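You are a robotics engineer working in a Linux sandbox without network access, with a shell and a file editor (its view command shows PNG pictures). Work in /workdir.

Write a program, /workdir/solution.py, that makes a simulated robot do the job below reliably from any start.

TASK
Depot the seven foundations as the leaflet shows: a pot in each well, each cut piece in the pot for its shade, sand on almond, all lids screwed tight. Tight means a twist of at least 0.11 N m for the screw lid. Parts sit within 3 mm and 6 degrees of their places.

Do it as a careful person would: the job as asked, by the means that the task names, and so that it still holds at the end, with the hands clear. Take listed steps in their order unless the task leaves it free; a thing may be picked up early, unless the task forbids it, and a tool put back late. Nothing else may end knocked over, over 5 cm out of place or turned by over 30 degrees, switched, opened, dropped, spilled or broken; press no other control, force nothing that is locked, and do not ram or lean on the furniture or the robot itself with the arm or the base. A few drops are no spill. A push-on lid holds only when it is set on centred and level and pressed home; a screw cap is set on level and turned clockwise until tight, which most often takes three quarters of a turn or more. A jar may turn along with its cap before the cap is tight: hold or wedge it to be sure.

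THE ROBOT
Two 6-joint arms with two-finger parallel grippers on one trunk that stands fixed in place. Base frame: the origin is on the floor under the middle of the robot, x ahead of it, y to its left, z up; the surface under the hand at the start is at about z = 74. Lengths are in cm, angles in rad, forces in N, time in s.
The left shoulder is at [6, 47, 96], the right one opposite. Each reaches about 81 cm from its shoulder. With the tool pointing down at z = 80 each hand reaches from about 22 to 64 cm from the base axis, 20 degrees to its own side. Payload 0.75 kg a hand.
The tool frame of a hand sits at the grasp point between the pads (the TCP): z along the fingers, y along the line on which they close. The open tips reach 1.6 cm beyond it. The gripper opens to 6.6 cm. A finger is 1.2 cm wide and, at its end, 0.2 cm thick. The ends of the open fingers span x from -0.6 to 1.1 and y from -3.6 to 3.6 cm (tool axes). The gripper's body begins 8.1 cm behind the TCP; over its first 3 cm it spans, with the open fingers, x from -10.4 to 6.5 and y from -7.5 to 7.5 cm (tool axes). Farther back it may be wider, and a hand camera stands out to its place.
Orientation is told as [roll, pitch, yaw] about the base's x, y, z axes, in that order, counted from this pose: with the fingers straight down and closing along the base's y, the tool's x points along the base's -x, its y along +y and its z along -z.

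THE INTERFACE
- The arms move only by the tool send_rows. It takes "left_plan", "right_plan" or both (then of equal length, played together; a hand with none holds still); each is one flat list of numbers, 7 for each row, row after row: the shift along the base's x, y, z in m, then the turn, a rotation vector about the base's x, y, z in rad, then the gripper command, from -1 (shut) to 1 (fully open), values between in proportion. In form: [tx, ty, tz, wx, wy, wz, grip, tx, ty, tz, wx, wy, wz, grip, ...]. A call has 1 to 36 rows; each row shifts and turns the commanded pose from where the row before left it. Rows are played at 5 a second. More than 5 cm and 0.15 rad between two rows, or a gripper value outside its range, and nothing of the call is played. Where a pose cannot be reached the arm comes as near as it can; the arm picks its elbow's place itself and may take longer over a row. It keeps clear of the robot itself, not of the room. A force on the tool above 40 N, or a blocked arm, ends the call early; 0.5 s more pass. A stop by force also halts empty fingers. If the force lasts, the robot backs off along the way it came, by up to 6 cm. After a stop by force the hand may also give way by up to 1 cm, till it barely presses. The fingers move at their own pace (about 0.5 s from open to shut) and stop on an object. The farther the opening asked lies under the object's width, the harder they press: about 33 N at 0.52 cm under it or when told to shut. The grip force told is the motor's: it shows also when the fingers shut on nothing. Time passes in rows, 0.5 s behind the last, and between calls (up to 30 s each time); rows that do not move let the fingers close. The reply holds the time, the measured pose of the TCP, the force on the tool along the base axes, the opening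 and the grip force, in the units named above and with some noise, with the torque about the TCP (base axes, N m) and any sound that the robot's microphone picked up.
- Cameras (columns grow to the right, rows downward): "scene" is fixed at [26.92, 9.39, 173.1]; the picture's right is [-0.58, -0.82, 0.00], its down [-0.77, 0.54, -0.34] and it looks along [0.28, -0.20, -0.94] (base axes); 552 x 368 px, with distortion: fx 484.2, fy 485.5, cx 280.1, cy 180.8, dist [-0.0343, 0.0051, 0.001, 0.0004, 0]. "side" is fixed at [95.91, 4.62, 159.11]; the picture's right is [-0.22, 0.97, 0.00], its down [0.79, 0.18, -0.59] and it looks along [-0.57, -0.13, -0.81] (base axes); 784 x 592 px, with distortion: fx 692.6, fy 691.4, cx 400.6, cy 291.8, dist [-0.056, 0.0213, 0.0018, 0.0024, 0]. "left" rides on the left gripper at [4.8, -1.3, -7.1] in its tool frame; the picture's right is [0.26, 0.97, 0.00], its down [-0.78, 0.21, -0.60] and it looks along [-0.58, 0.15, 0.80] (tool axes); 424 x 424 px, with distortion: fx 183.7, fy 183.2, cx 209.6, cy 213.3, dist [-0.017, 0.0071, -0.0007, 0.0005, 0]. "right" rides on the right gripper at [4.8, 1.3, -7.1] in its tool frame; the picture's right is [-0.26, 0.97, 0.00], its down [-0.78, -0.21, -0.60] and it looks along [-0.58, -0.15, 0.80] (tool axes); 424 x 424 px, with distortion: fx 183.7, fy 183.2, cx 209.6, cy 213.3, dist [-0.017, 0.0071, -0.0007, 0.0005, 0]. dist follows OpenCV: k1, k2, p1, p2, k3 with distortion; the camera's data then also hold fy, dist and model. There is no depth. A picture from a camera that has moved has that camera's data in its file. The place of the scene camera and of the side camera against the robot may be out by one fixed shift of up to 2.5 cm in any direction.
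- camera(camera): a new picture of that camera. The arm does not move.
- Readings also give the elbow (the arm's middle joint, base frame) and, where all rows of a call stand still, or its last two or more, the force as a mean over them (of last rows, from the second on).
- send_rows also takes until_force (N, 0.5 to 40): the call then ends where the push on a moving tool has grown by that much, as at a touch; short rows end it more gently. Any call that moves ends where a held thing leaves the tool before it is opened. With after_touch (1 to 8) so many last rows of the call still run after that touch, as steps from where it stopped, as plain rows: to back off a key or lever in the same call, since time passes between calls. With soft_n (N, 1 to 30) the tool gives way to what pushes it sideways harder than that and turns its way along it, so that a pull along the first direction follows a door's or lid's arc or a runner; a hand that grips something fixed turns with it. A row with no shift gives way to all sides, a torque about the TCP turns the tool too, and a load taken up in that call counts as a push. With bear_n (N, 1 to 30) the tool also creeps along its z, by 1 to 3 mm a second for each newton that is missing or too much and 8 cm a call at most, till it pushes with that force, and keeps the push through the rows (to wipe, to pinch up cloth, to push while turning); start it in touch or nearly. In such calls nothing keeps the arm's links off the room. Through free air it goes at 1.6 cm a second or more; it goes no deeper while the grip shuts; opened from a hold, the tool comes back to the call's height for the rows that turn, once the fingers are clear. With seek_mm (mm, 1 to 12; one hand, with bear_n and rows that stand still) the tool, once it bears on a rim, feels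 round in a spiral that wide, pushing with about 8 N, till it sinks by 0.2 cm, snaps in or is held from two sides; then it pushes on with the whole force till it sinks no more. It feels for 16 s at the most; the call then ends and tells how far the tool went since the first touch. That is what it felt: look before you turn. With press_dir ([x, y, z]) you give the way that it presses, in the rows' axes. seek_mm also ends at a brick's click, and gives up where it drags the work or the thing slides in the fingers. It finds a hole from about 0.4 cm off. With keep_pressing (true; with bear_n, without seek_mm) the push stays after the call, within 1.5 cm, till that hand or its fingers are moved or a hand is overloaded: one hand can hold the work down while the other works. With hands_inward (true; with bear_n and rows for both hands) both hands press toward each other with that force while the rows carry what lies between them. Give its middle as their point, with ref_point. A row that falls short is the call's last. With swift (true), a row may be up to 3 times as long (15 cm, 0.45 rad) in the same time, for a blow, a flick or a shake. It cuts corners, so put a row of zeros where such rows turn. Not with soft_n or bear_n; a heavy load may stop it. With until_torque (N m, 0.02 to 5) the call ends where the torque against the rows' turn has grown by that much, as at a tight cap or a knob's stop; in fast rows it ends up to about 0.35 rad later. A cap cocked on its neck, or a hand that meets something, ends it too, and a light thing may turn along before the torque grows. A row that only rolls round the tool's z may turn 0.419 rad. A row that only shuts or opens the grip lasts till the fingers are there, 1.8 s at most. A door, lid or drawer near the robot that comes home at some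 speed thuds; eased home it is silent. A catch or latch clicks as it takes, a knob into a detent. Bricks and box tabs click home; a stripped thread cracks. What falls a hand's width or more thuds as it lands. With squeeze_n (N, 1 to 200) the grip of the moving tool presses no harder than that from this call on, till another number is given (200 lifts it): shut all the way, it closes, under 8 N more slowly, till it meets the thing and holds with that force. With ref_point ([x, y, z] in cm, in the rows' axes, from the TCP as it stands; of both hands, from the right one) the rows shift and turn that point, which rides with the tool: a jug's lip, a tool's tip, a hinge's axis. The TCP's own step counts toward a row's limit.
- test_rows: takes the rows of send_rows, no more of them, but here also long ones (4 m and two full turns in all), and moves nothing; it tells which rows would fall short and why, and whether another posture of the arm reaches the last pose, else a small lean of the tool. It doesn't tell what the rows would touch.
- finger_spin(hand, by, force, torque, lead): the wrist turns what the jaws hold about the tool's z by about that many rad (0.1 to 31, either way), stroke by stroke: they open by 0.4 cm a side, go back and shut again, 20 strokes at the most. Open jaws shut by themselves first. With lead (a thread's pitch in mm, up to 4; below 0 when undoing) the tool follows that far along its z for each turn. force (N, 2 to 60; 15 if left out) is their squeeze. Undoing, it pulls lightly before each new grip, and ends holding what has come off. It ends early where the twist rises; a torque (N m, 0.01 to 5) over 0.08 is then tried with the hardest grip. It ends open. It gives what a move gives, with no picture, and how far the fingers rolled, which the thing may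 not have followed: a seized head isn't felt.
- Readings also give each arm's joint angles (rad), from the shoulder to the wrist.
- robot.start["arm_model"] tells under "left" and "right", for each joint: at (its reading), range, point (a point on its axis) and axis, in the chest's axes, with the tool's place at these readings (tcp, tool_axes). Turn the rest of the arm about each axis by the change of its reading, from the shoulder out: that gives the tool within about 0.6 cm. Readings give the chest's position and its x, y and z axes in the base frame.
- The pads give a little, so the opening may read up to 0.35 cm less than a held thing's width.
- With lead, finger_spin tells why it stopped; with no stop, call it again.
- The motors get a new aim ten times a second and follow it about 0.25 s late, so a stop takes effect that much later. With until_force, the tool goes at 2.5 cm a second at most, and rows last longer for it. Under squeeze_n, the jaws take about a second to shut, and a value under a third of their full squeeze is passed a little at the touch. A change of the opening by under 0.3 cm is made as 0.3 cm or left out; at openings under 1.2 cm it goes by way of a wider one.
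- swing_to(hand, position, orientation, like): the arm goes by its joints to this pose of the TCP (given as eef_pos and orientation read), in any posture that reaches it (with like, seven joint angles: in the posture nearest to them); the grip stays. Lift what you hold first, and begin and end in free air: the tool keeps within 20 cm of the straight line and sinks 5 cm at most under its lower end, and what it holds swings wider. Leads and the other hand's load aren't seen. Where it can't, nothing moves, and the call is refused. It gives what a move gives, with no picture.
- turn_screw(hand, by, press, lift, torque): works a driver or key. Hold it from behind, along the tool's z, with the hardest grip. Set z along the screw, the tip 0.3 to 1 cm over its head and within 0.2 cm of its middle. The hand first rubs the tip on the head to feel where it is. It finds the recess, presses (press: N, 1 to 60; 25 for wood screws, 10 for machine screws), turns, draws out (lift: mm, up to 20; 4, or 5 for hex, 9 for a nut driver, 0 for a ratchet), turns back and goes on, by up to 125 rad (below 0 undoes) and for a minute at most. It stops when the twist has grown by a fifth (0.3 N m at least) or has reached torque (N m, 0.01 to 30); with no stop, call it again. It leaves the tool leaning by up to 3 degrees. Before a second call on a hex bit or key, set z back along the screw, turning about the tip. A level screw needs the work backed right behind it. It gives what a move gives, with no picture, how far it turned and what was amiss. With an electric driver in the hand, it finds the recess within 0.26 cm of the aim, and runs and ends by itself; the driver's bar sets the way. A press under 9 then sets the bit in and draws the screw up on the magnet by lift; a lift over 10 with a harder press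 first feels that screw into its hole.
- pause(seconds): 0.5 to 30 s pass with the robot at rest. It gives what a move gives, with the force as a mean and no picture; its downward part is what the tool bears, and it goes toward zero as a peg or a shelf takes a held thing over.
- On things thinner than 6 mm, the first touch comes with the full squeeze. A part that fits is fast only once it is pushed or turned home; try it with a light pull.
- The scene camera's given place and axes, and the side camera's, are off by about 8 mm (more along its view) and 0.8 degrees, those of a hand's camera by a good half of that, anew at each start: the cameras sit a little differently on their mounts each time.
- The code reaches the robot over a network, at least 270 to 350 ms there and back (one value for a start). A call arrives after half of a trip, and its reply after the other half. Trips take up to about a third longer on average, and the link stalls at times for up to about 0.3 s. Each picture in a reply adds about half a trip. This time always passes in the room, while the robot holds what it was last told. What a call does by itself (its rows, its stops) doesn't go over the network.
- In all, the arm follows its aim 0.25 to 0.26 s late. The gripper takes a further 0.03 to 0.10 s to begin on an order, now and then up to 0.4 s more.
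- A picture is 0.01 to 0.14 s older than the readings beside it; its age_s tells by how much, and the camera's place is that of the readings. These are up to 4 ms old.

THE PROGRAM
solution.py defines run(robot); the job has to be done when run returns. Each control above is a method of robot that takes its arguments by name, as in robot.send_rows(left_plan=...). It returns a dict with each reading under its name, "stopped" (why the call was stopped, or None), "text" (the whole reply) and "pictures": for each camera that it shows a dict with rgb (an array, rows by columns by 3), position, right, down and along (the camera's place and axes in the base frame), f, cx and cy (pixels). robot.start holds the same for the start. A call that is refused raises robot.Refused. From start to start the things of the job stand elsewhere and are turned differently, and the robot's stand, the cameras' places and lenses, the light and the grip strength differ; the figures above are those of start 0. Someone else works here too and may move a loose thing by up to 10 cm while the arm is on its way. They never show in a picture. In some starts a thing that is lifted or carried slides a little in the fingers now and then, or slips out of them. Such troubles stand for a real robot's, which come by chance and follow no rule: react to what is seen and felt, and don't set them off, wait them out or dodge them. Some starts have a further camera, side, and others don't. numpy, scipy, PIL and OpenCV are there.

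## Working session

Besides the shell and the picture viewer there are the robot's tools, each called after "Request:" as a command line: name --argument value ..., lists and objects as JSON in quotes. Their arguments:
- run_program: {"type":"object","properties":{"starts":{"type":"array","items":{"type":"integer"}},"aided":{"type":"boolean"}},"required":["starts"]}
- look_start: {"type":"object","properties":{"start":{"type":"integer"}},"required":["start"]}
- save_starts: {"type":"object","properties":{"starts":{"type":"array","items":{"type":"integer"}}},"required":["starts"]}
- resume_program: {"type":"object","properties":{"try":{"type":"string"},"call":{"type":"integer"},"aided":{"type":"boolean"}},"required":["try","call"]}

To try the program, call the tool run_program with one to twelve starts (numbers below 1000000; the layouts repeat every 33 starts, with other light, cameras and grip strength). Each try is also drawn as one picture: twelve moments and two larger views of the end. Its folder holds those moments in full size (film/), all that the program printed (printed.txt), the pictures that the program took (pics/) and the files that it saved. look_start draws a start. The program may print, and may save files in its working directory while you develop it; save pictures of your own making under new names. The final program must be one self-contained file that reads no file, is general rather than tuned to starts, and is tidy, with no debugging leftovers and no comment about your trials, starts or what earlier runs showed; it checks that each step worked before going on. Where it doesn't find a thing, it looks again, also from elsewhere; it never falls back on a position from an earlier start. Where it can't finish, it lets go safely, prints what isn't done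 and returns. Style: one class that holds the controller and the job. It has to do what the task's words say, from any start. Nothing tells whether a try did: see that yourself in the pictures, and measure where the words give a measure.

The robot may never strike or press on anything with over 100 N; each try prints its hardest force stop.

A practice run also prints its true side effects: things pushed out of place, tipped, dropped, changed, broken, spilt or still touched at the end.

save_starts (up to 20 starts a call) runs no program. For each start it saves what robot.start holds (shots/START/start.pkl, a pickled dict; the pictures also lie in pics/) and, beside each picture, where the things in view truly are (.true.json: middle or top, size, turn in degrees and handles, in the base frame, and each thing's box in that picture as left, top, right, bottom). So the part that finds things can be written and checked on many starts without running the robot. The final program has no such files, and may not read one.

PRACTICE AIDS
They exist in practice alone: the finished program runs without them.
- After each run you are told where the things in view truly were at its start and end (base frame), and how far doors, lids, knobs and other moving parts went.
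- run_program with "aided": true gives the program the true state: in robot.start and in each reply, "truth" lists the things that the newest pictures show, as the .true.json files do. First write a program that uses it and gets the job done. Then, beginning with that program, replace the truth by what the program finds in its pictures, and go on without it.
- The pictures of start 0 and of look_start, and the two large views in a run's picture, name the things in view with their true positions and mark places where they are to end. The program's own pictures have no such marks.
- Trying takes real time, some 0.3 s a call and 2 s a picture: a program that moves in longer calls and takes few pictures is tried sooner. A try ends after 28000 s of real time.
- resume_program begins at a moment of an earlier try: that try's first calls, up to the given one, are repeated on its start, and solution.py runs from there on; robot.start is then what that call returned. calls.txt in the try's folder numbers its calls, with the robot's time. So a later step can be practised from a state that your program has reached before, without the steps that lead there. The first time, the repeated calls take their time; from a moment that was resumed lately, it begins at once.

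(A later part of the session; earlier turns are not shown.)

```bash
cd /workdir; cat src/c_ctl.py
```

```text
class Depotter:
    """Controls both arms and does the job."""

    def __init__(self, robot):
        self.robot = robot
        self.arms = [self.make_arm(name) for name in ("left", "right")]
        self.left, self.right = self.arms
        self.active = self.left
        self.things = [Record(kind=kind, pose=pose((STICK_X, y, PIECE_Z)), loose=True) for y, kind in zip(STICK_Y, PIECES)]
        self.wells = [Record(pose=pose((0, y, PALETTE_Z - WELL_DEPTH)), pot=None, pieces=[], lid=None, turned=0.0, tight=False)
                      for y in WELL_Y]
        self.failed_grips = []

    # ------------------------------------------------------------ arm model

    def make_arm(self, name):
        start = self.robot.start
        shoulder = np.array(start["arm_model"][name]["point"][1]) + start["chest position"]
        arm = Record(name=name, shoulder=shoulder, base=pose(shoulder), grip=OPEN, held=None, parked=False,
                     mount=pose(MOUNT[name][:3], turn(MOUNT[name][3:])), errors=np.zeros(24),
                     error_covariance=np.diag(np.r_[ARM_ERROR, LOCAL_ERROR] ** 2),
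                     lag=np.r_[np.zeros(6), SAG, FRICTION_BAND, np.zeros(6)], balance=np.ones(3, np.float32),
                     lag_covariance=np.diag(np.r_[AIM_DOUBT, SAG_DOUBT, 0.3 * FRICTION_BAND, [0.003] * 6] ** 2))
        self.read(arm, start)
        arm.aim = forward(arm.q - self.lag_terms(arm.q, np.zeros(6)) @ arm.lag[6:])
        return arm

    @staticmethod
    def read(arm, reply):
        axes = Rotation.from_euler("xyz", reply[arm.name + "_orientation"]).as_matrix() @ DOWN
        arm.q = backward(pose(np.array(reply[arm.name + "_eef_pos"]) - arm.shoulder, axes))
        arm.width = reply[arm.name + "_gripper_width"]

    @staticmethod
    def tool(arm, q=None, errors=None):
        """True pose of the tool.  The errors are joint offsets and twists of the shoulder, the hand and the result."""
        offsets, shoulder, hand, local = (arm.errors if errors is None else errors).reshape(4, 6)
        return nudge(nudge(arm.base, shoulder) @ forward((arm.q if q is None else q) + offsets) @ nudge(np.eye(4), hand), local)

    @staticmethod
    def joints(arm, tool):
        offsets, shoulder, hand, local = arm.errors.reshape(4, 6)
        return backward(inv(nudge(arm.base, shoulder)) @ nudge(tool, -local) @ inv(nudge(np.eye(4), hand))) - offsets

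    @staticmethod
    def from_platform(arm, q):
        """Distance of the hand from the robot's shelf, as it is read and as it truly is."""
        hands = [carry(forward(angles), OPEN_HAND) + arm.shoulder for angles in (q, q + arm.errors[:6])]
        return above_block(np.concatenate(hands), PLATFORM, PLATFORM_Z).min()

    def reaches(self, arm, tool, reach=REACH):
        if norm(wrist_of(tool) - arm.base[:3, 3] - arm.errors[6:9]) > reach + 1.5:
            return False
        q = self.joints(arm, tool)
        return bool(norm(wrist_of(forward(q))) < reach and (q > JOINT_LOW).all() and (q < JOINT_HIGH).all()
                    and self.from_platform(arm, q) > 0.8)

    # ------------------------------------------------------------ motion

    @staticmethod
    def lag_terms(q, side):
        """How sag under the hand's weight, friction and drift add to each commanded joint angle."""
        heights = [carry(forward(q + step), -10 * Z)[2] for step in np.r_[np.zeros((1, 6)), 1e-4 * np.eye(6)]]
        return np.c_[np.diag((heights[0] - np.array(heights[1:])) / 1e-4), -np.diag(side), np.eye(6)]

    def learn_lag(self, arm, start, side):
        """Update the lag model, whose first part corrects the known aim, from where the joints came to rest."""
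        moved = arm.q - start
        side = np.where((side == 0) & (np.abs(moved) > 0.002), np.sign(moved), side)
        aimed = backward(arm.aim)
        by_aim = inv(jacobian(forward, aimed))
        by_aim[:, 3:] = by_aim[:, 3:] @ arm.aim[:3, :3]
        terms = np.c_[by_aim, self.lag_terms(arm.q, side)][side != 0]
        arm.lag_covariance[18:, 18:] += np.eye(6) * (0.003 ** 2 * norm(moved) + 0.0002 ** 2)
        weight = inv(terms @ arm.lag_covariance @ terms.T + 0.002 ** 2 * np.eye(len(terms)))
        surprise = (arm.q - aimed)[side != 0] - terms @ arm.lag
        self.robot.stat("lag", arm.name, surprise @ weight @ surprise, side, surprise, norm(moved))  #DBG
        if surprise @ weight @ surprise > 100:
            print("      SHORT", surprise, side, "call", self.robot.n)  #DBG
            self.lose_aim(arm)
            return
        gain = arm.lag_covariance @ terms.T @ weight
        arm.lag = arm.lag + gain @ surprise
        arm.lag_covariance = arm.lag_covariance - gain @ terms @ arm.lag_covariance
        arm.aim = shifted(arm.aim, arm.lag[:3]) @ pose(rotation=turn(arm.lag[3:6]))
        arm.lag[:6] = 0

    @staticmethod
    def lose_aim(arm):
        """After a stop, or a move that fell short, the robot goes on from about where it is."""
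        arm.aim = forward(arm.q)
        arm.lag_covariance[:6, :6] += np.diag((2 * AIM_DOUBT) ** 2)

    def play(self, arm, path, width=None, hold=0, then=None, free=True, **options):
        """Follow a list of joint vectors, leading each joint by its lag, and stand for hold rows.

        The fingers go to width on the way and to then at the end.  Free tells that the hand touches nothing.
        """
        arm.grip = arm.grip if width is None else min(width, OPEN)
        start, here, side, rows = arm.q, arm.q, np.zeros(6), []
        before = self.tool(arm)
        for q in path:
            moving = np.abs(q - here) > 0.0007
            side, here = np.where(moving, np.sign(q - here), side), np.where(moving, q, here)
            step = twist_between(arm.aim, forward(here - self.lag_terms(here, side) @ arm.lag[6:]))
            count = int(max(norm(step[:3]) / 4.8, norm(step[3:]) / 0.145)) + 1
            row = np.round(step / count / ROW_UNITS, 4)
            rows += [[*row, 2 * arm.grip / OPEN - 1]] * count
            arm.aim = nudge(arm.aim, count * row * ROW_UNITS)
        arm.grip = arm.grip if then is None else min(then, OPEN)
        rows += [[0] * 6 + [2 * arm.grip / OPEN - 1]] * max(hold, not rows)
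        for first in range(0, len(rows), 36):
            plan = [float(value) for row in rows[first:first + 36] for value in row]
            arm.reply = self.robot.send_rows(**{arm.name + "_plan": plan}, **options)
            if arm.reply["stopped"]:
                break
        self.read(arm, arm.reply)
        self.forget_local_error(arm, twist_between(before, self.tool(arm)))
        stop = arm.reply["stopped"] or ""
        if stop:
            print("      STOPPED", stop[:150], arm.width, "call", self.robot.n)  #DBG
            self.lose_aim(arm)
        elif free and hold:
            self.learn_lag(arm, start, side)
        if arm.held and (stop or arm.width < arm.held.kind.width - 0.6):
            raise Lost(arm.held)
        if stop and "until_torque" not in options:
            raise Lost(None)

    @staticmethod
    def forget_local_error(arm, travel):
        keep = np.r_[np.ones(18), np.full(6, np.exp(-norm(travel[:3]) / 15 - norm(travel[3:]) / 1.0))]
        arm.errors = arm.errors * keep
        arm.error_covariance = arm.error_covariance * np.outer(keep, keep)
        arm.error_covariance[18:, 18:] += np.diag(LOCAL_ERROR ** 2 * (1 - keep[18:] ** 2))

    @staticmethod
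    def fractions(twist, step, ease):
        """Stations along a stretch, closer together toward its end if it is to be eased."""
        length = max(norm(twist[:3]) / step, norm(twist[3:]) / (0.035 * step))
        stations = np.linspace(0, 1, int(length * (1.6 if ease else 1)) + 2)[1:]
        return np.sin(stations * np.pi / 2) if ease else stations

    def line(self, arm, targets, step=2.0, start=None):
        """Joint path along straight lines through the target poses."""
        path, start = [], self.tool(arm) if start is None else start
        for index, target in enumerate(targets):
            twist = twist_between(start, target)
            if norm(twist) < 1e-6:
                continue
            path += [self.joints(arm, nudge(start, part * twist))
                     for part in self.fractions(twist, step, index == len(targets) - 1)]
            start = target
        return path

    def sweep(self, arm, start, end, step=3.6):
        """Joint path between two poses on which the wrist goes straight."""
        first, last = self.joints(arm, start), self.joints(arm, end)
        wrists = wrist_of(forward(first)), wrist_of(forward(last))
        size = np.r_[wrists[1] - wrists[0], np.abs(last - first)[3:].max(), 0, 0]
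        return [np.r_[arm_angles(wrists[0] + part * size[:3]), (first + part * (last - first))[3:]]
                for part in self.fractions(size, step, True)]

    def move(self, arm, *targets, step=2.0, **options):
        self.play(arm, self.line(arm, targets, step), **options)

    def settle(self, arm, target, level, height, angle, tries=6, free=True):
        """Bring the fingertips to the target within the given limits, moving as few joints as will do."""
        limits = np.array([level, level, height, angle, angle, angle])
        for _ in range(tries):
            error = twist_between(self.tool(arm) @ pose(TIP), target @ pose(TIP)) / limits
            if np.abs(error).max() < 1:
                return True
            effect = jacobian(lambda q: self.tool(arm, q) @ pose(TIP), arm.q) / limits[:, None]
            for joints in ([3, 4, 5], [2, 3, 4, 5], [0, 2, 3, 4, 5], [0, 1, 2, 3, 4, 5]):
                step = np.linalg.lstsq(effect[:, joints], error, rcond=None)[0]
                if np.abs(effect[:, joints] @ step - error).max() < 0.7:
                    break
            self.robot.stat("settle", arm.name, error * limits, joints)  #DBG
            self.play(arm, [arm.q + np.eye(6)[:, joints] @ step], hold=2, free=free)
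        return False

    def room(self, points, ignore=()):
        """Least distance of the points from everything that stands on the table."""
        gaps = [above_block(points, RACK, RACK_Z), from_leaflet(points)]
        gaps += [above_post(points, np.array([STICK_X, y]), STICK_RADIUS, STICK_Z) for y in STICK_Y]
        gaps += [from_thing(points, thing.kind, thing.pose) for thing in self.things
                 if not any(thing is other for other in ignore)]
        return float(np.min(gaps))

    @staticmethod
    def headroom(points):
        """Least height of the points above the table, the mat and the palette."""
        return float(np.min([points[:, 2] - TABLE_Z, above_block(points, MAT, MAT_Z),
                             above_block(points, np.add(PALETTE, (-0.7, 0.7, -0.7, 0.7)), PALETTE_Z)]))

    def load_points(self, arm):
        points = hand_points(arm.width)
        return np.r_[points, hull_of(arm.held.kind, arm.hold)] if arm.held else points

    def travel(self, arm, target, **options):
        """Go to a pose in free air by the lowest way that clears everything."""
        start, points = self.tool(arm), self.load_points(arm)

        def clearance(q):
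            swept = carry(self.tool(arm, q), points)
            return min(self.room(swept, [arm.held]), self.headroom(swept), self.from_platform(arm, q))

        at_ends = min(clearance(arm.q), clearance(self.joints(arm, target)))
        for rise in (0, 2, 4, 6, 8, 11, 14):
            height = min(start[2, 3], target[2, 3]) + rise
            first, last = (self.within_reach(arm, shifted(end, max(height - end[2, 3], 0) * Z)) for end in (start, target))
            if all(clearance(q) > min(1.5, at_ends + rise / 2 - 0.1) for q in self.sweep(arm, first, last, 1.5)):
                break
        path = self.line(arm, [first]) + self.sweep(arm, first, last) + self.line(arm, [target], start=last)
        self.play(arm, path, **{"hold": 2, **options})

    def within_reach(self, arm, tool):
        """The pose, drawn toward the shoulder if it lies too far out."""
        outward = wrist_of(tool) - arm.base[:3, 3] - arm.errors[6:9]
        return shifted(tool, -outward * max(1 - (REACH + 0.5) / norm(outward), 0) * (1, 1, 0))

    # ------------------------------------------------------------ calibration

    def picture(self, name):
        return make_view(self.robot.camera(camera=name)["pictures"][name])

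    def hand_view(self, arm, view=None, q=None):
        """The hand camera's picture at its pose in the work frame, with the fingers masked."""
        view = view or self.picture(arm.name)
        view = hide(altered(view, pose=arm.mount, rgb=view.rgb * arm.balance), finger_hulls(arm.width), 2)
        return altered(view, pose=self.tool(arm, q) @ arm.mount)

    def doubt(self, arm, q=None):
        """How the tool's pose depends on the arm's errors, and its covariance."""
        sensitivity = jacobian(lambda errors: self.tool(arm, q, errors), arm.errors)
        return sensitivity, sensitivity @ arm.error_covariance @ sensitivity.T

    def correct(self, arm, fit, q=None):
        """Update the arm's errors from the fit, about the TCP, of a body whose place is known."""
        sensitivity, covariance = self.doubt(arm, q)
        noise = inv(fit.information + inv(spread(10.0, 1.0)))
        gain = arm.error_covariance @ sensitivity.T @ inv(covariance + noise + spread(0.01, 0.0005))
        arm.errors = arm.errors - gain @ noise @ fit.evidence
        arm.error_covariance = arm.error_covariance - gain @ sensitivity @ arm.error_covariance

    def register(self, arm, view, q=None, search=False):
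        """Correct the arm's model by where the view shows the fixture.  Returns the corrected view."""
        covariance, pivot = self.doubt(arm, q)[1], self.tool(arm, q)[:3, 3]
        if search:
            found = search_fixture(view, np.zeros(2), 9, np.radians([-6, -3, 0, 3, 6]), np.radians([-4, 0, 4]))
            fit = fit_edges([view], fixture_edges, found.pose, spread(2.0, 0.08), (2, 1.5), pivot)
            fit.evidence = fit.information @ twist_between(pose(pivot), fit.pose @ pose(pivot))
        else:
            bare = hide(view, [hull_of(thing.kind, self.tool(arm) @ arm.hold if thing is arm.held else thing.pose)
                               for thing in self.things])
            doubt = 25 * np.sqrt(np.trace(covariance[:3, :3])) + 200 * np.sqrt(np.trace(covariance[3:, 3:]))
            reaches = [reach for reach in (10, 7, 5, 4) if reach < 2 * doubt] + [3, 2, 1.5]
            fit = fit_edges([bare], fixture_edges, np.eye(4), 4 * covariance, reaches, pivot)
        view.fit = fit  #DBG
        if fit.matched >= (150 if search else 30) and fit.share >= (0.6 if search else 0.45):
            self.correct(arm, fit, q)
        return altered(view, pose=self.tool(arm, q) @ arm.mount)

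    def look(self, arm):
        return self.register(arm, self.hand_view(arm))

    def find_fixture(self):
        """Set the work frame from a fixed camera."""
        for name in ("scene", "side"):
            if name in self.robot.start["pictures"]:
                view = self.picture(name)
                fit = search_fixture(view, np.array([48.0, 0.0]), 28, np.radians(np.arange(-45, 46, 3)), [0])
                if fit.share > 0.4:
                    yaw = np.arctan2(fit.pose[1, 0], fit.pose[0, 0])
                    work = pose(carry(fit.pose, PALETTE_Z * Z) * (1, 1, 0), turn(yaw * Z))
                    for arm in self.arms:
                        arm.base = inv(work) @ pose(arm.shoulder)
                    return altered(view, pose=inv(fit.pose) @ view.pose)

    def park(self, arm):
        if not arm.parked:
            self.travel(arm, arm.base @ pose((28, 0, 2), DOWN), hold=0)
            arm.parked = True

    def take_turn(self, arm):
        """Clear the table for this arm."""
        self.park(self.right if arm is self.left else self.left)
        self.active, arm.parked = arm, False

    def survey_poses(self, arm):
        """Poses from which the hand camera sees the fixture and this arm's half of the table."""
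        side = 1 if arm is self.left else -1
        for x, y, z, yaw, lean in ((-13, 9, 93, 0, 0), (-17, 8, 90, -45, 10), (-8, 12, 88, -80, 10), (-4, 22, 92, -90, 0),
                                   (-19, 27, 93, -15, 0), (-4, 29, 93, -15, 0), (8, 27, 94, -20, 15), (-3, 12, 86, -10, 15)):
            options = (pose((x - back, side * (y + back), z), pointing(np.radians(side * yaw), np.radians(lean)))
                       for back in range(15))
            yield next(tool for tool in options if self.reaches(arm, tool))

    def calibrate(self, arm):
        """Tour the survey poses; find the camera's mount from the fingers and the arm's errors from the fixture."""
        self.take_turn(arm)
        shots = []
        for target in self.survey_poses(arm):
            self.play(arm, self.sweep(arm, self.tool(arm), target), width=OPEN, hold=3)
            shots.append((self.picture(arm.name), arm.q))
        backdrop = np.percentile([view.grey for view, _ in shots], 75, axis=0).astype(np.float32)
        fingers = fit_edges([altered(shots[0][0], pose=arm.mount, grey=backdrop)], lambda eye: finger_edges(OPEN),
                            np.eye(4), spread(0.4, 0.005), (18, 14, 10, 6, 4, 3, 2, 2), arm.mount[:3, 3], least=6)
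        arm.mount = inv(fingers.pose) @ arm.mount
        print(arm.name, "fingers", fingers.matched, round(fingers.share, 2), end=" | ")  #DBG
        for index, (view, q) in enumerate(shots):
            self.forget_local_error(arm, np.full(6, 100.0))
            view = self.register(arm, self.hand_view(arm, view, q), q, search=index < 3)
            print(view.fit.matched, round(view.fit.share, 2), end="; " if index < 7 else "\n")  #DBG
        self.forget_local_error(arm, np.full(6, 100.0))
        arm.balance = white_balance([self.hand_view(arm, view, q) for view, q in shots])
        return [self.hand_view(arm, view, q) for view, q in shots]
```

```bash
cd /workdir; cat src/d_job.py
```

```text
    # ------------------------------------------------------------ finding things

    def of_kind(self, kind):
        return [thing for thing in self.things if thing.kind is kind]

    def missing(self, kind):
        return len(self.of_kind(kind)) < kind.count

    def discover(self, views, kind):
        """Add what the views show of a kind and is not yet known."""
        fits = detect(views, kind)
        if kind in PIECES:
            stick = pose((STICK_X, STICK_Y[PIECES.index(kind)], PIECE_Z))
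            seen = [refine(view, kind, stick, spread(0.2, 1e-4), 0.3) for view in views]
            if sum(fit.score > 1.1 for fit in seen) >= 2:
                fits.insert(0, Record(pose=stick, score=1, vote=1))
        for fit in fits:
            gaps = [norm(thing.pose[:2, 3] - fit.pose[:2, 3]) - 0.35 * (thing.kind.width + kind.width) for thing in self.things]
            if self.missing(kind) and min(gaps) > 0:
                self.things.append(Record(kind=kind, pose=fit.pose, loose=True))
                print("found", kind.name, fit.pose[:3, 3].round(1), round(np.degrees(tilt_of(fit.pose))), round(fit.score, 2), round(fit.vote, 2))  #DBG

    def vantages(self, arm, point):
        """Poses from which the hand camera sees the table about a point."""
        facing = self.bearing(arm, point)
        for ahead, yaw in ((-6, 0), (0, 0.9), (6, 0), (0, -0.9)):
            spot = point + turn(facing * Z) @ (ahead * X)
            tool = self.within_reach(arm, pose((*spot[:2], 91), pointing(facing + yaw, 0)))
            if self.reaches(arm, tool, REACH + 1) and self.room(carry(tool, hand_points(OPEN))) > 1.5:
                yield tool

    def tour(self, arm, targets):
        self.take_turn(arm)
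        views = []
        for target in targets:
            self.travel(arm, target, width=OPEN)
            views.append(self.look(arm))
            self.note("tour", views[-1])  #DBG
        return views

    def search(self, kind, near=None):
        """Look for missing things of a kind: about the given place, then over the whole table."""
        tours = [] if near is None else [(self.active, self.vantages(self.active, near))]
        for arm in sorted(self.arms, key=lambda arm: arm is not self.active):
            side = 1 if arm is self.left else -1
            for spot in ((-14, 8), (-8, 30), (14, 32)):
                tours.append((arm, self.vantages(arm, np.array([spot[0], side * spot[1], MAT_Z]))))
        for arm, targets in tours:
            if self.missing(kind):
                print("search", kind.name, arm.name)  #DBG
                self.discover(self.tour(arm, targets), kind)

    def prepare(self):
        self.find_fixture()
        views = self.calibrate(self.left) + self.calibrate(self.right)
        for view in views: self.note("survey", view)  #DBG
        for kind in (POT, LID):
            self.discover(views, kind)
        for kind in (POT, LID):
            self.search(kind)

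    # ------------------------------------------------------------ planning

    @staticmethod
    def bearing(arm, point):
        return np.arctan2(point[1] - arm.base[1, 3], point[0] - arm.base[0, 3])

    def comfort(self, arm, tool, opening, ignore):
        """How well the hand fits into this pose, or None if it does not."""
        if any((np.abs(twist_between(tool, failed)) < (1, 1, 1, 0.3, 0.3, 0.3)).all() for failed in self.failed_grips):
            return None
        if not (self.reaches(arm, tool, REACH - 0.4) and self.reaches(arm, shifted(tool, 3.5 * Z))):
            return None
        hand = carry(tool, hand_points(opening))
        room, headroom = self.room(hand, ignore), self.headroom(hand)
        if room < 0.25 or headroom < 0.03:
            return None
        return min(room, 1.2) + 3 * min(headroom, 0.4) - abs(self.joints(arm, tool)[5])

    def stance(self, arm, kind, frame, lean, opening, ignore):
        """The best yaw of the hand about a thing in this pose, or None."""
        options = [(self.comfort(arm, frame @ grip_pose(kind, yaw, lean), opening, ignore), yaw) for yaw in kind.turns]
        return max((option for option in options if option[0] is not None), default=(None, None))[1]

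    def plan(self, arm, thing, start, goal, ignore=()):
        """The least slanted grip with which the arm can take the thing from the start to the goal, or None."""
        kind, ignore = thing.kind, [thing, *ignore]
        for lean in np.radians(np.arange(0, 55, 3)):
            give = self.stance(arm, kind, goal, lean, kind.width + 0.8, ignore)
            take = None if give is None else self.stance(arm, kind, start, lean, kind.width + 1.4, ignore)
            if take is not None:
                return Record(arm=arm, thing=thing, lean=lean, grip=grip_pose(kind, take, lean),
                              goal=goal @ pose(rotation=turn((give - take) * Z)))
        return None

    def best_plan(self, thing, start, goal, ignore=()):
        plans = [self.plan(arm, thing, start, goal, ignore) for arm in self.arms]
        return min(filter(None, plans), key=lambda plan: plan.lean, default=None)

    def free_spots(self, thing):
        """Free places on the mat in front of the palette, those best reached by both arms first."""
        spots = [np.array([x, y, MAT_Z]) for x in (-12.3, -10.5, -8.7) for y in np.arange(-24, 24.1, 1.5)]
        spots = [spot for spot in spots if self.room(spot[None] + 0.5 * Z, [thing]) > 4.2]
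        return sorted(spots, key=lambda spot: max(norm(spot - arm.base[:3, 3]) for arm in self.arms))

    def relay_plan(self, thing, goal, ignore):
        """A plan to set the thing down where it can be taken on to the goal.  Its lean is the larger of the two."""
        plans = []
        for spot in self.free_spots(thing)[:24:3]:
            first = self.best_plan(thing, thing.pose, pose(spot, turn(np.pi / 4 * Z)))
            second = first and self.best_plan(thing, first.goal, goal, ignore)
            if second:
                plans.append((first.lean + second.lean, altered(first, lean=max(first.lean, second.lean))))
        return min(plans, key=lambda option: option[0], default=(None, None))[1]

    def fetch(self, kind, goal, side, ignore=()):
        """Take up the loose thing that lies farthest to the given side, in a grip that suits the goal."""
        if not any(thing.loose for thing in self.of_kind(kind)):
            self.search(kind)
        for thing in sorted(self.of_kind(kind), key=lambda thing: -side * thing.pose[1, 3]):
            if not thing.loose:
                continue
            plan = self.best_plan(thing, thing.pose, goal, ignore)
            aslant = kind is not POT and tilt_of(thing.pose) > 0.06
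            if plan is None or aslant or (kind not in PIECES and plan.lean > np.radians(25)):
                relay = self.relay_plan(thing, goal, ignore)
                if relay and (plan is None or aslant or relay.lean < plan.lean - np.radians(7)):
                    print("relay", relay.goal[:3, 3], plan and np.degrees(plan.lean))  #DBG
                    self.pick(relay)
                    self.put_down(relay.arm, relay.goal)
                    plan = self.best_plan(thing, thing.pose, goal, ignore)
            if plan:
                self.pick(plan)
                return plan
        return None

    # ------------------------------------------------------------ taking and letting go

    def sight(self, arm, thing):
        """Measure a thing that lies right before the hand.  A piece on its stick is a landmark instead."""
        kind, view = thing.kind, self.look(arm)
        on_stick = thing.pose[2, 3] > RACK_Z + 3
        if on_stick:
            fit = refine(view, kind, thing.pose, spread(0.25, 1e-3), 0.4, self.tool(arm)[:3, 3])
        else:
            fit = measure([view], kind, thing.pose[:3, 3], 0.8)
        print("   sight", round(fit.score, 2), fit.pose[:3, 3] - thing.pose[:3, 3], view.fit.matched)  #DBG
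        self.note("sight", view, kind, fit.pose)  #DBG
        if fit.score < kind.clear:
            raise Lost(thing)
        if on_stick:
            self.correct(arm, fit)
        else:
            change = yaw_of(thing.pose) - yaw_of(fit.pose)
            change = np.round(change / (np.pi / 2)) * np.pi / 2 if kind is POT else change
            thing.pose = fit.pose @ pose(rotation=turn(change * Z))

    def close(self, arm, kind):
        """Shut the fingers gently while the arm stays as it is.  Returns whether they hold such a thing."""
        self.play(arm, [arm.q], then=0, hold=1, free=False, squeeze_n=kind.squeeze)
        for _ in range(3):
            if arm.reply[arm.name + "_grip_force"] < 0.5 * kind.squeeze:
                self.play(arm, [], hold=2, free=False)
        return abs(arm.width - kind.width) < 0.35

    def pick(self, plan):
        arm, thing, kind = plan.arm, plan.thing, plan.thing.kind
        print("pick", kind.name, arm.name, round(np.degrees(plan.lean)), thing.pose[:3, 3].round(1), "call", self.robot.n)  #DBG
        self.take_turn(arm)
        self.failed_grips.append(thing.pose @ plan.grip)
        self.travel(arm, shifted(thing.pose @ plan.grip, (kind.height + 1.3) * Z), width=kind.width + 2.9)
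        self.sight(arm, thing)
        tool = thing.pose @ plan.grip
        self.move(arm, shifted(tool, (kind.height - kind.grip_height + 0.6) * Z), tool, step=1.5, width=kind.width + 1.4, hold=2)
        if norm(twist_between(self.tool(arm), tool)[:3]) > 0.7:
            raise Lost(thing)
        self.settle(arm, tool, 0.1, 0.1, 0.02)
        if not self.close(arm, kind):
            raise Lost(thing)
        self.failed_grips.pop()
        arm.held, arm.hold = thing, inv(self.tool(arm)) @ thing.pose
        arm.hold[1, 3] -= middle_of(kind, arm.hold)[1]
        arm.grasp = arm.hold
        print("   grip", arm.width, arm.reply[arm.name + "_grip_force"], twist_between(self.tool(arm), tool)[:3])  #DBG
        self.move(arm, shifted(self.tool(arm), 2.0 * Z), hold=2)
        if kind is POT:
            self.check_hold(arm)

    def check_hold(self, arm):
        """Measure how the held thing sits in the fingers.  Returns the view."""
        view, kind = self.look(arm), arm.held.kind
        doubt = spread((0.15, 0.06, 0.15), (0.015, 0.02 if kind in PIECES else 0.05, 0.02))
        fit = refine(altered(view, pose=arm.mount), kind, arm.grasp, doubt, 0.4)
        print("   hold", round(fit.score, 2), fit.twist, view.fit.matched, view.fit.twist[:3])  #DBG
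        self.note("hold", view, kind, self.tool(arm) @ fit.pose, self.tool(arm) @ arm.grasp)  #DBG
        if fit.score > kind.clear:
            arm.hold = fit.pose
        return view

    def held_pose(self, arm):
        return self.tool(arm) @ arm.hold

    def bring(self, arm, goal, height):
        """Carry the held thing to the given height above the goal."""
        self.travel(arm, shifted(goal, height * Z) @ inv(arm.hold))

    def let_go(self, arm, rise=3.0):
        thing, arm.held = arm.held, None
        thing.pose = self.held_pose(arm)
        self.play(arm, [arm.q], then=thing.kind.width + 0.7, hold=1, free=False)
        print("   let go", twist_between(thing.pose, self.held_pose(arm)), arm.width, arm.reply[arm.name + "_grip_force"])  #DBG
        self.note("open", self.hand_view(arm), thing.kind, self.held_pose(arm))  #DBG
        self.move(arm, shifted(self.tool(arm), rise * Z), hold=2)

    def put_down(self, arm, goal):
        thing = arm.held
        self.bring(arm, goal, 1.5)
        self.check_hold(arm)
        self.move(arm, shifted(goal, -0.1 * Z) @ inv(arm.hold), step=0.7, hold=1, free=False)
        self.let_go(arm)
        thing.pose = resting(thing.kind, thing.pose[:3, 3], yaw_of(thing.pose), "mat")

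    def recover(self, thing):
        """Open the hand, draw it back and look for the thing that was lost."""
        arm, near = self.active, self.tool(self.active)[:3, 3]
        print("LOST", thing and thing.kind.name, "held" if arm.held else "", near, "call", self.robot.n)  #DBG
        arm.held = None
        self.things = [other for other in self.things if other is not thing]
        self.play(arm, [arm.q], then=max(arm.width, thing.kind.width if thing else 0) + 0.7, hold=1, free=False)
        self.move(arm, self.within_reach(arm, shifted(self.tool(arm), 5 * Z)), hold=2)
        if thing:
            self.search(thing.kind, near)

    # ------------------------------------------------------------ pots

    def insert_pot(self, arm, goal):
        """Dip one corner into the well, push it into the well's corner, then level the pot and lower it."""
        inward = np.sign(arm.base[:3, 3] - goal[:3, 3]) * (1, 1, 0)
        corner = goal[:3, 3] + POT_HALF * inward

        def slanted(slant, push, height):
            frame = nudge(goal, np.r_[push * inward + height * Z, slant * np.cross(Z, inward)], corner)
            return frame @ inv(arm.hold)

        self.travel(arm, slanted(0.1, -0.25, WELL_DEPTH + 0.9))
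        view = self.look(arm)
        self.note("over", view, POT, self.held_pose(arm))  #DBG
        self.move(arm, slanted(0.1, -0.25, WELL_DEPTH + 0.2), hold=2)
        self.settle(arm, slanted(0.1, -0.25, WELL_DEPTH + 0.2), 0.12, 0.15, 0.02)
        for stage in ((0.1, -0.25, WELL_DEPTH - 0.5), (0.1, 0.25, WELL_DEPTH - 0.6), (0, 0.2, -0.1), (0, 0, -0.2)):
            self.move(arm, slanted(*stage), step=0.4, hold=1, free=False)
        error = twist_between(goal, self.held_pose(arm))
        print("   inserted", error)  #DBG
        return error[2] < 0.3

    def find_neck(self, view, frame, doubt):
        """Fit the neck of a pot that stands in its well."""
        return fit_edges([tinted(view, POT)], neck_edges, frame, spread((doubt, doubt, 0.01), 0.003), (2, 1.5, 1.5), least=1.0)

    def check_neck(self, arm, well):
        """Measure the held thing and the neck of the pot under it in one picture."""
        view = self.check_hold(arm)
        fit = self.find_neck(hide(view, [hull_of(arm.held.kind, self.held_pose(arm))], 2), well.pot.pose, 0.03)
        print("   under", round(fit.share, 2), fit.matched, fit.twist[:2])  #DBG
        well.pot.pose = fit.pose

    def place_pot(self, well):
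        plan = self.fetch(POT, well.pose, -1)
        if not plan:
            return False
        arm, pot = plan.arm, plan.thing
        if not self.insert_pot(arm, plan.goal):
            self.move(arm, shifted(self.tool(arm), 2.5 * Z), hold=2)
            self.put_down(arm, pose(self.free_spots(pot)[0], plan.goal[:3, :3]))
            return False
        self.let_go(arm)
        view = self.look(arm)
        fit = self.find_neck(view, well.pose, 0.06)
        print("   neck", round(fit.share, 2), fit.matched, fit.twist[:2])  #DBG
        self.note("placed", view, POT, fit.pose)  #DBG
        pot.pose, pot.loose, well.pot = fit.pose, False, pot
        return True

    # ------------------------------------------------------------ pieces

    def place_piece(self, kind, well):
        """Lower the piece into the pot's neck as far as the fingers allow and release it there."""
        rim = well.pose[2, 3] + POT_HEIGHT
        plan = self.fetch(kind, shifted(well.pose, (POT_HEIGHT - 0.2) * Z), 0, [well.pot, *well.pieces])
        if not plan:
            return False
        arm, piece = plan.arm, plan.thing
        self.bring(arm, shifted(plan.goal, 0.2 * Z), 1.6)
        for height in (0.7, 0.0):
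            self.check_neck(arm, well)
            goal = pose((*well.pot.pose[:2, 3], rim), plan.goal[:3, :3])
            tool = goal @ inv(arm.hold)
            tool = shifted(tool, (rim + 0.25 + height - carry(tool, hand_points(kind.width))[:, 2].min()) * Z)
            self.move(arm, tool, step=0.7, hold=2)
        n = self.robot.n  #DBG
        self.settle(arm, tool, 0.05, 0.1, 0.02, 15)
        self.check_hold(arm)  #DBG
        print("   at", twist_between(goal, self.held_pose(arm)), "tries", self.robot.n - n - 1, "call", self.robot.n)  #DBG
        self.let_go(arm)
        view = self.look(arm)
        well.pot.pose = self.find_neck(view, well.pot.pose, 0.04).pose
        seat = shifted(well.pot.pose, (POT_FLOOR + sum(other.kind.height for other in well.pieces)) * Z)
        face = ring_edges(PIECE_RIM, kind.height - 0.03, -1)
        fit = fit_edges([tinted(view, kind)], lambda eye: face, seat, spread((0.3, 0.3, 0.02), 0.003), (6, 4, 3, 2, 1.5), least=kind.least)
        print("   piece", kind.name, round(fit.share, 2), fit.twist[:2], "pot", (well.pot.pose - well.pose)[:2, 3])  #DBG
        self.note("placed", view, kind, fit.pose)  #DBG
        piece.pose, piece.loose = fit.pose, False
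        well.pieces.append(piece)
        return True

    # ------------------------------------------------------------ lids

    def find_lid(self, arm, guess):
        """Fit a lid that sits on its pot."""
        view = self.look(arm)
        fit = refine(view, LID, guess, spread((0.1, 0.1, 0.3), 0.05), 0.4)
        self.note("rest", view, LID, fit.pose, guess)  #DBG
        return fit

    def place_lid(self, well):
        """Centre the lid, bring its skirt just over the neck and let it settle on the thread by itself."""
        rim = shifted(well.pose, POT_HEIGHT * Z)
        plan = self.fetch(LID, shifted(rim, -LID_START * Z), 1, [well.pot, *well.pieces])
        if not plan:
            return False
        arm, lid = plan.arm, plan.thing
        self.bring(arm, plan.goal, 1.9)
        for height in (0.9, 0.35):
            self.check_neck(arm, well)
            top = pose((*well.pot.pose[:2, 3], rim[2, 3]), plan.goal[:3, :3])
            self.move(arm, shifted(top, height * Z) @ inv(arm.hold), step=0.7, hold=2)
        self.check_hold(arm)
        n = self.robot.n  #DBG
        self.settle(arm, shifted(top, 0.15 * Z) @ inv(arm.hold), 0.06, 0.07, 0.012, 8)
        m = self.robot.n  #DBG
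        self.settle(arm, shifted(top, -0.05 * Z) @ inv(arm.hold), 0.04, 0.06, 0.012, 12, free=False)
        print("   hover", twist_between(top, self.held_pose(arm)), "tries", m - n, self.robot.n - m, "call", self.robot.n)  #DBG
        self.note("hover", self.hand_view(arm), LID, self.held_pose(arm), top)  #DBG
        self.let_go(arm, 2.0)
        fit = self.find_lid(arm, shifted(top, -LID_START * Z))
        print("   rest", round(fit.score, 2), twist_between(top, fit.pose)[:5])  #DBG
        if fit.score < LID.clear:
            raise Lost(lid)
        lid.pose, lid.loose, well.lid = pose(fit.pose[:3, 3]), False, lid
        return True

    def stroke_plan(self, well):
        """The arm, lean and half angle of the longest easy turning stroke on this well's lid."""
        options, ignore = [], [well.lid, well.pot, *well.pieces]
        for arm, lean in itertools.product(self.arms, np.radians(np.arange(0, 43, 3))):
            facing = self.bearing(arm, well.pose[:3, 3])
            for half in np.arange(0.3, 1.85, 0.15):
                ends = [well.lid.pose @ grip_pose(LID, facing + side * half, lean) for side in (1, -1)]
                if any(self.comfort(arm, end, LID.width + 1.2, ignore) is None for end in ends):
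                    break
                options.append(Record(arm=arm, lean=lean, half=half, facing=facing))
        return max(options, key=lambda option: np.log(option.half) - 3 * option.lean, default=None)

    def stroke(self, arm, well, grip, half):
        """Turn the gripped lid clockwise, in small steps near the thread's end.  Returns the twist if that has risen."""
        seated = well.lid.pose
        hold, yaw = inv(self.tool(arm)) @ seated, half
        hold[1, 3] -= middle_of(LID, hold)[1]
        while yaw > 0.05 - half:
            step = min(yaw + half, np.clip(FREE_TURN - well.turned, 0.15, 0.9))
            seated[2, 3] -= LID_PITCH * step / (2 * np.pi) * (well.turned < FREE_TURN + 1)
            axis = pose((*(self.tool(arm) @ hold)[:2, 3], seated[2, 3] - 0.1))
            yaws = np.linspace(yaw, yaw - step, int(step / 0.12) + 3)[1:]
            self.play(arm, [self.joints(arm, axis @ grip(angle)) for angle in yaws], hold=1, free=False, until_torque=0.3)
            yaw, well.turned = yaw - step, well.turned + step
            twist = abs(np.dot(arm.reply[arm.name + "_moment"], forward(arm.q)[:3, 2]) / forward(arm.q)[2, 2])
            print(f"      {well.turned:.2f}:{twist:.2f}", arm.reply[arm.name + "_moment"], twist_between(seated @ grip(yaw), self.tool(arm))[[0, 1, 2, 5]], np.round(arm.reply[arm.name + "_ft_force"]), arm.width)  #DBG
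            if arm.reply["stopped"] or twist > 0.24 or arm.width < LID.width - 0.4:
                return twist, yaw
        return None, yaw

    def tighten(self, well):
        """Turn the lid, stroke by stroke, until the twist is well over that asked for."""
        plan = self.stroke_plan(well)
        if not plan:
            return False
        arm, lid = plan.arm, well.lid
        print("   strokes", arm.name, round(np.degrees(plan.lean)), round(plan.half, 2), "call", self.robot.n)  #DBG

        def grip(yaw):
            return grip_pose(LID, plan.facing + yaw, plan.lean)

        self.take_turn(arm)
        self.travel(arm, shifted(lid.pose, 1.6 * Z) @ grip(plan.half), width=LID.width + 1.2)
        fit = self.find_lid(arm, lid.pose)
        if fit.score > LID.clear:
            lid.pose = pose(fit.pose[:3, 3])
        while True:
            self.move(arm, lid.pose @ grip(plan.half), hold=2)
            self.settle(arm, lid.pose @ grip(plan.half), 0.08, 0.12, 0.02)
            if not self.close(arm, LID):
                raise Lost(None)
            twist, yaw = self.stroke(arm, well, grip, plan.half)
            self.play(arm, [arm.q], then=LID.width + 1.2, hold=1, free=False)
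            if twist is not None or well.turned > 10:
                break
            self.play(arm, [self.joints(arm, shifted(lid.pose, 0.15 * Z) @ grip(angle)) for angle in np.arange(yaw, plan.half, 0.14)])
        self.move(arm, shifted(self.tool(arm), 2.0 * Z), hold=2)
        self.travel(arm, shifted(lid.pose, 2.2 * Z) @ grip(0))
        fit = self.find_lid(arm, lid.pose)
        gap = fit.pose[2, 3] - (well.pose[2, 3] + POT_HEIGHT - LID_END)
        print("   screwed", round(fit.score, 2), round(gap, 2), twist, "call", self.robot.n)  #DBG
        well.tight = twist is not None and gap < 0.15
        return True

    # ------------------------------------------------------------ the job

    def attempt(self, step, *arguments):
        """Do one step of the job, several times over if need be."""
        for _ in range(5):
            try:
                if step(*arguments):
                    return True
            except Lost as lost:
                self.recover(*lost.args)
        return False

    def work(self):
        self.prepare()
        self.checkpoint("ready")  #DBG
        for well in reversed(self.wells):
            self.attempt(self.place_pot, well)
        self.checkpoint("pots")  #DBG
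        for kind, well in zip(PIECES, self.wells + self.wells[-1:]):
            if well.pot:
                self.attempt(self.place_piece, kind, well)
        self.checkpoint("pieces")  #DBG
        for well in self.wells:
            if well.pieces and self.attempt(self.place_lid, well):
                self.checkpoint(f"lid{well.pose[1, 3]:.0f}")  #DBG
                self.attempt(self.tighten, well)
        for arm in self.arms:
            self.park(arm)
        print([(bool(well.pot), len(well.pieces), bool(well.lid), bool(well.tight)) for well in self.wells])  #DBG
```

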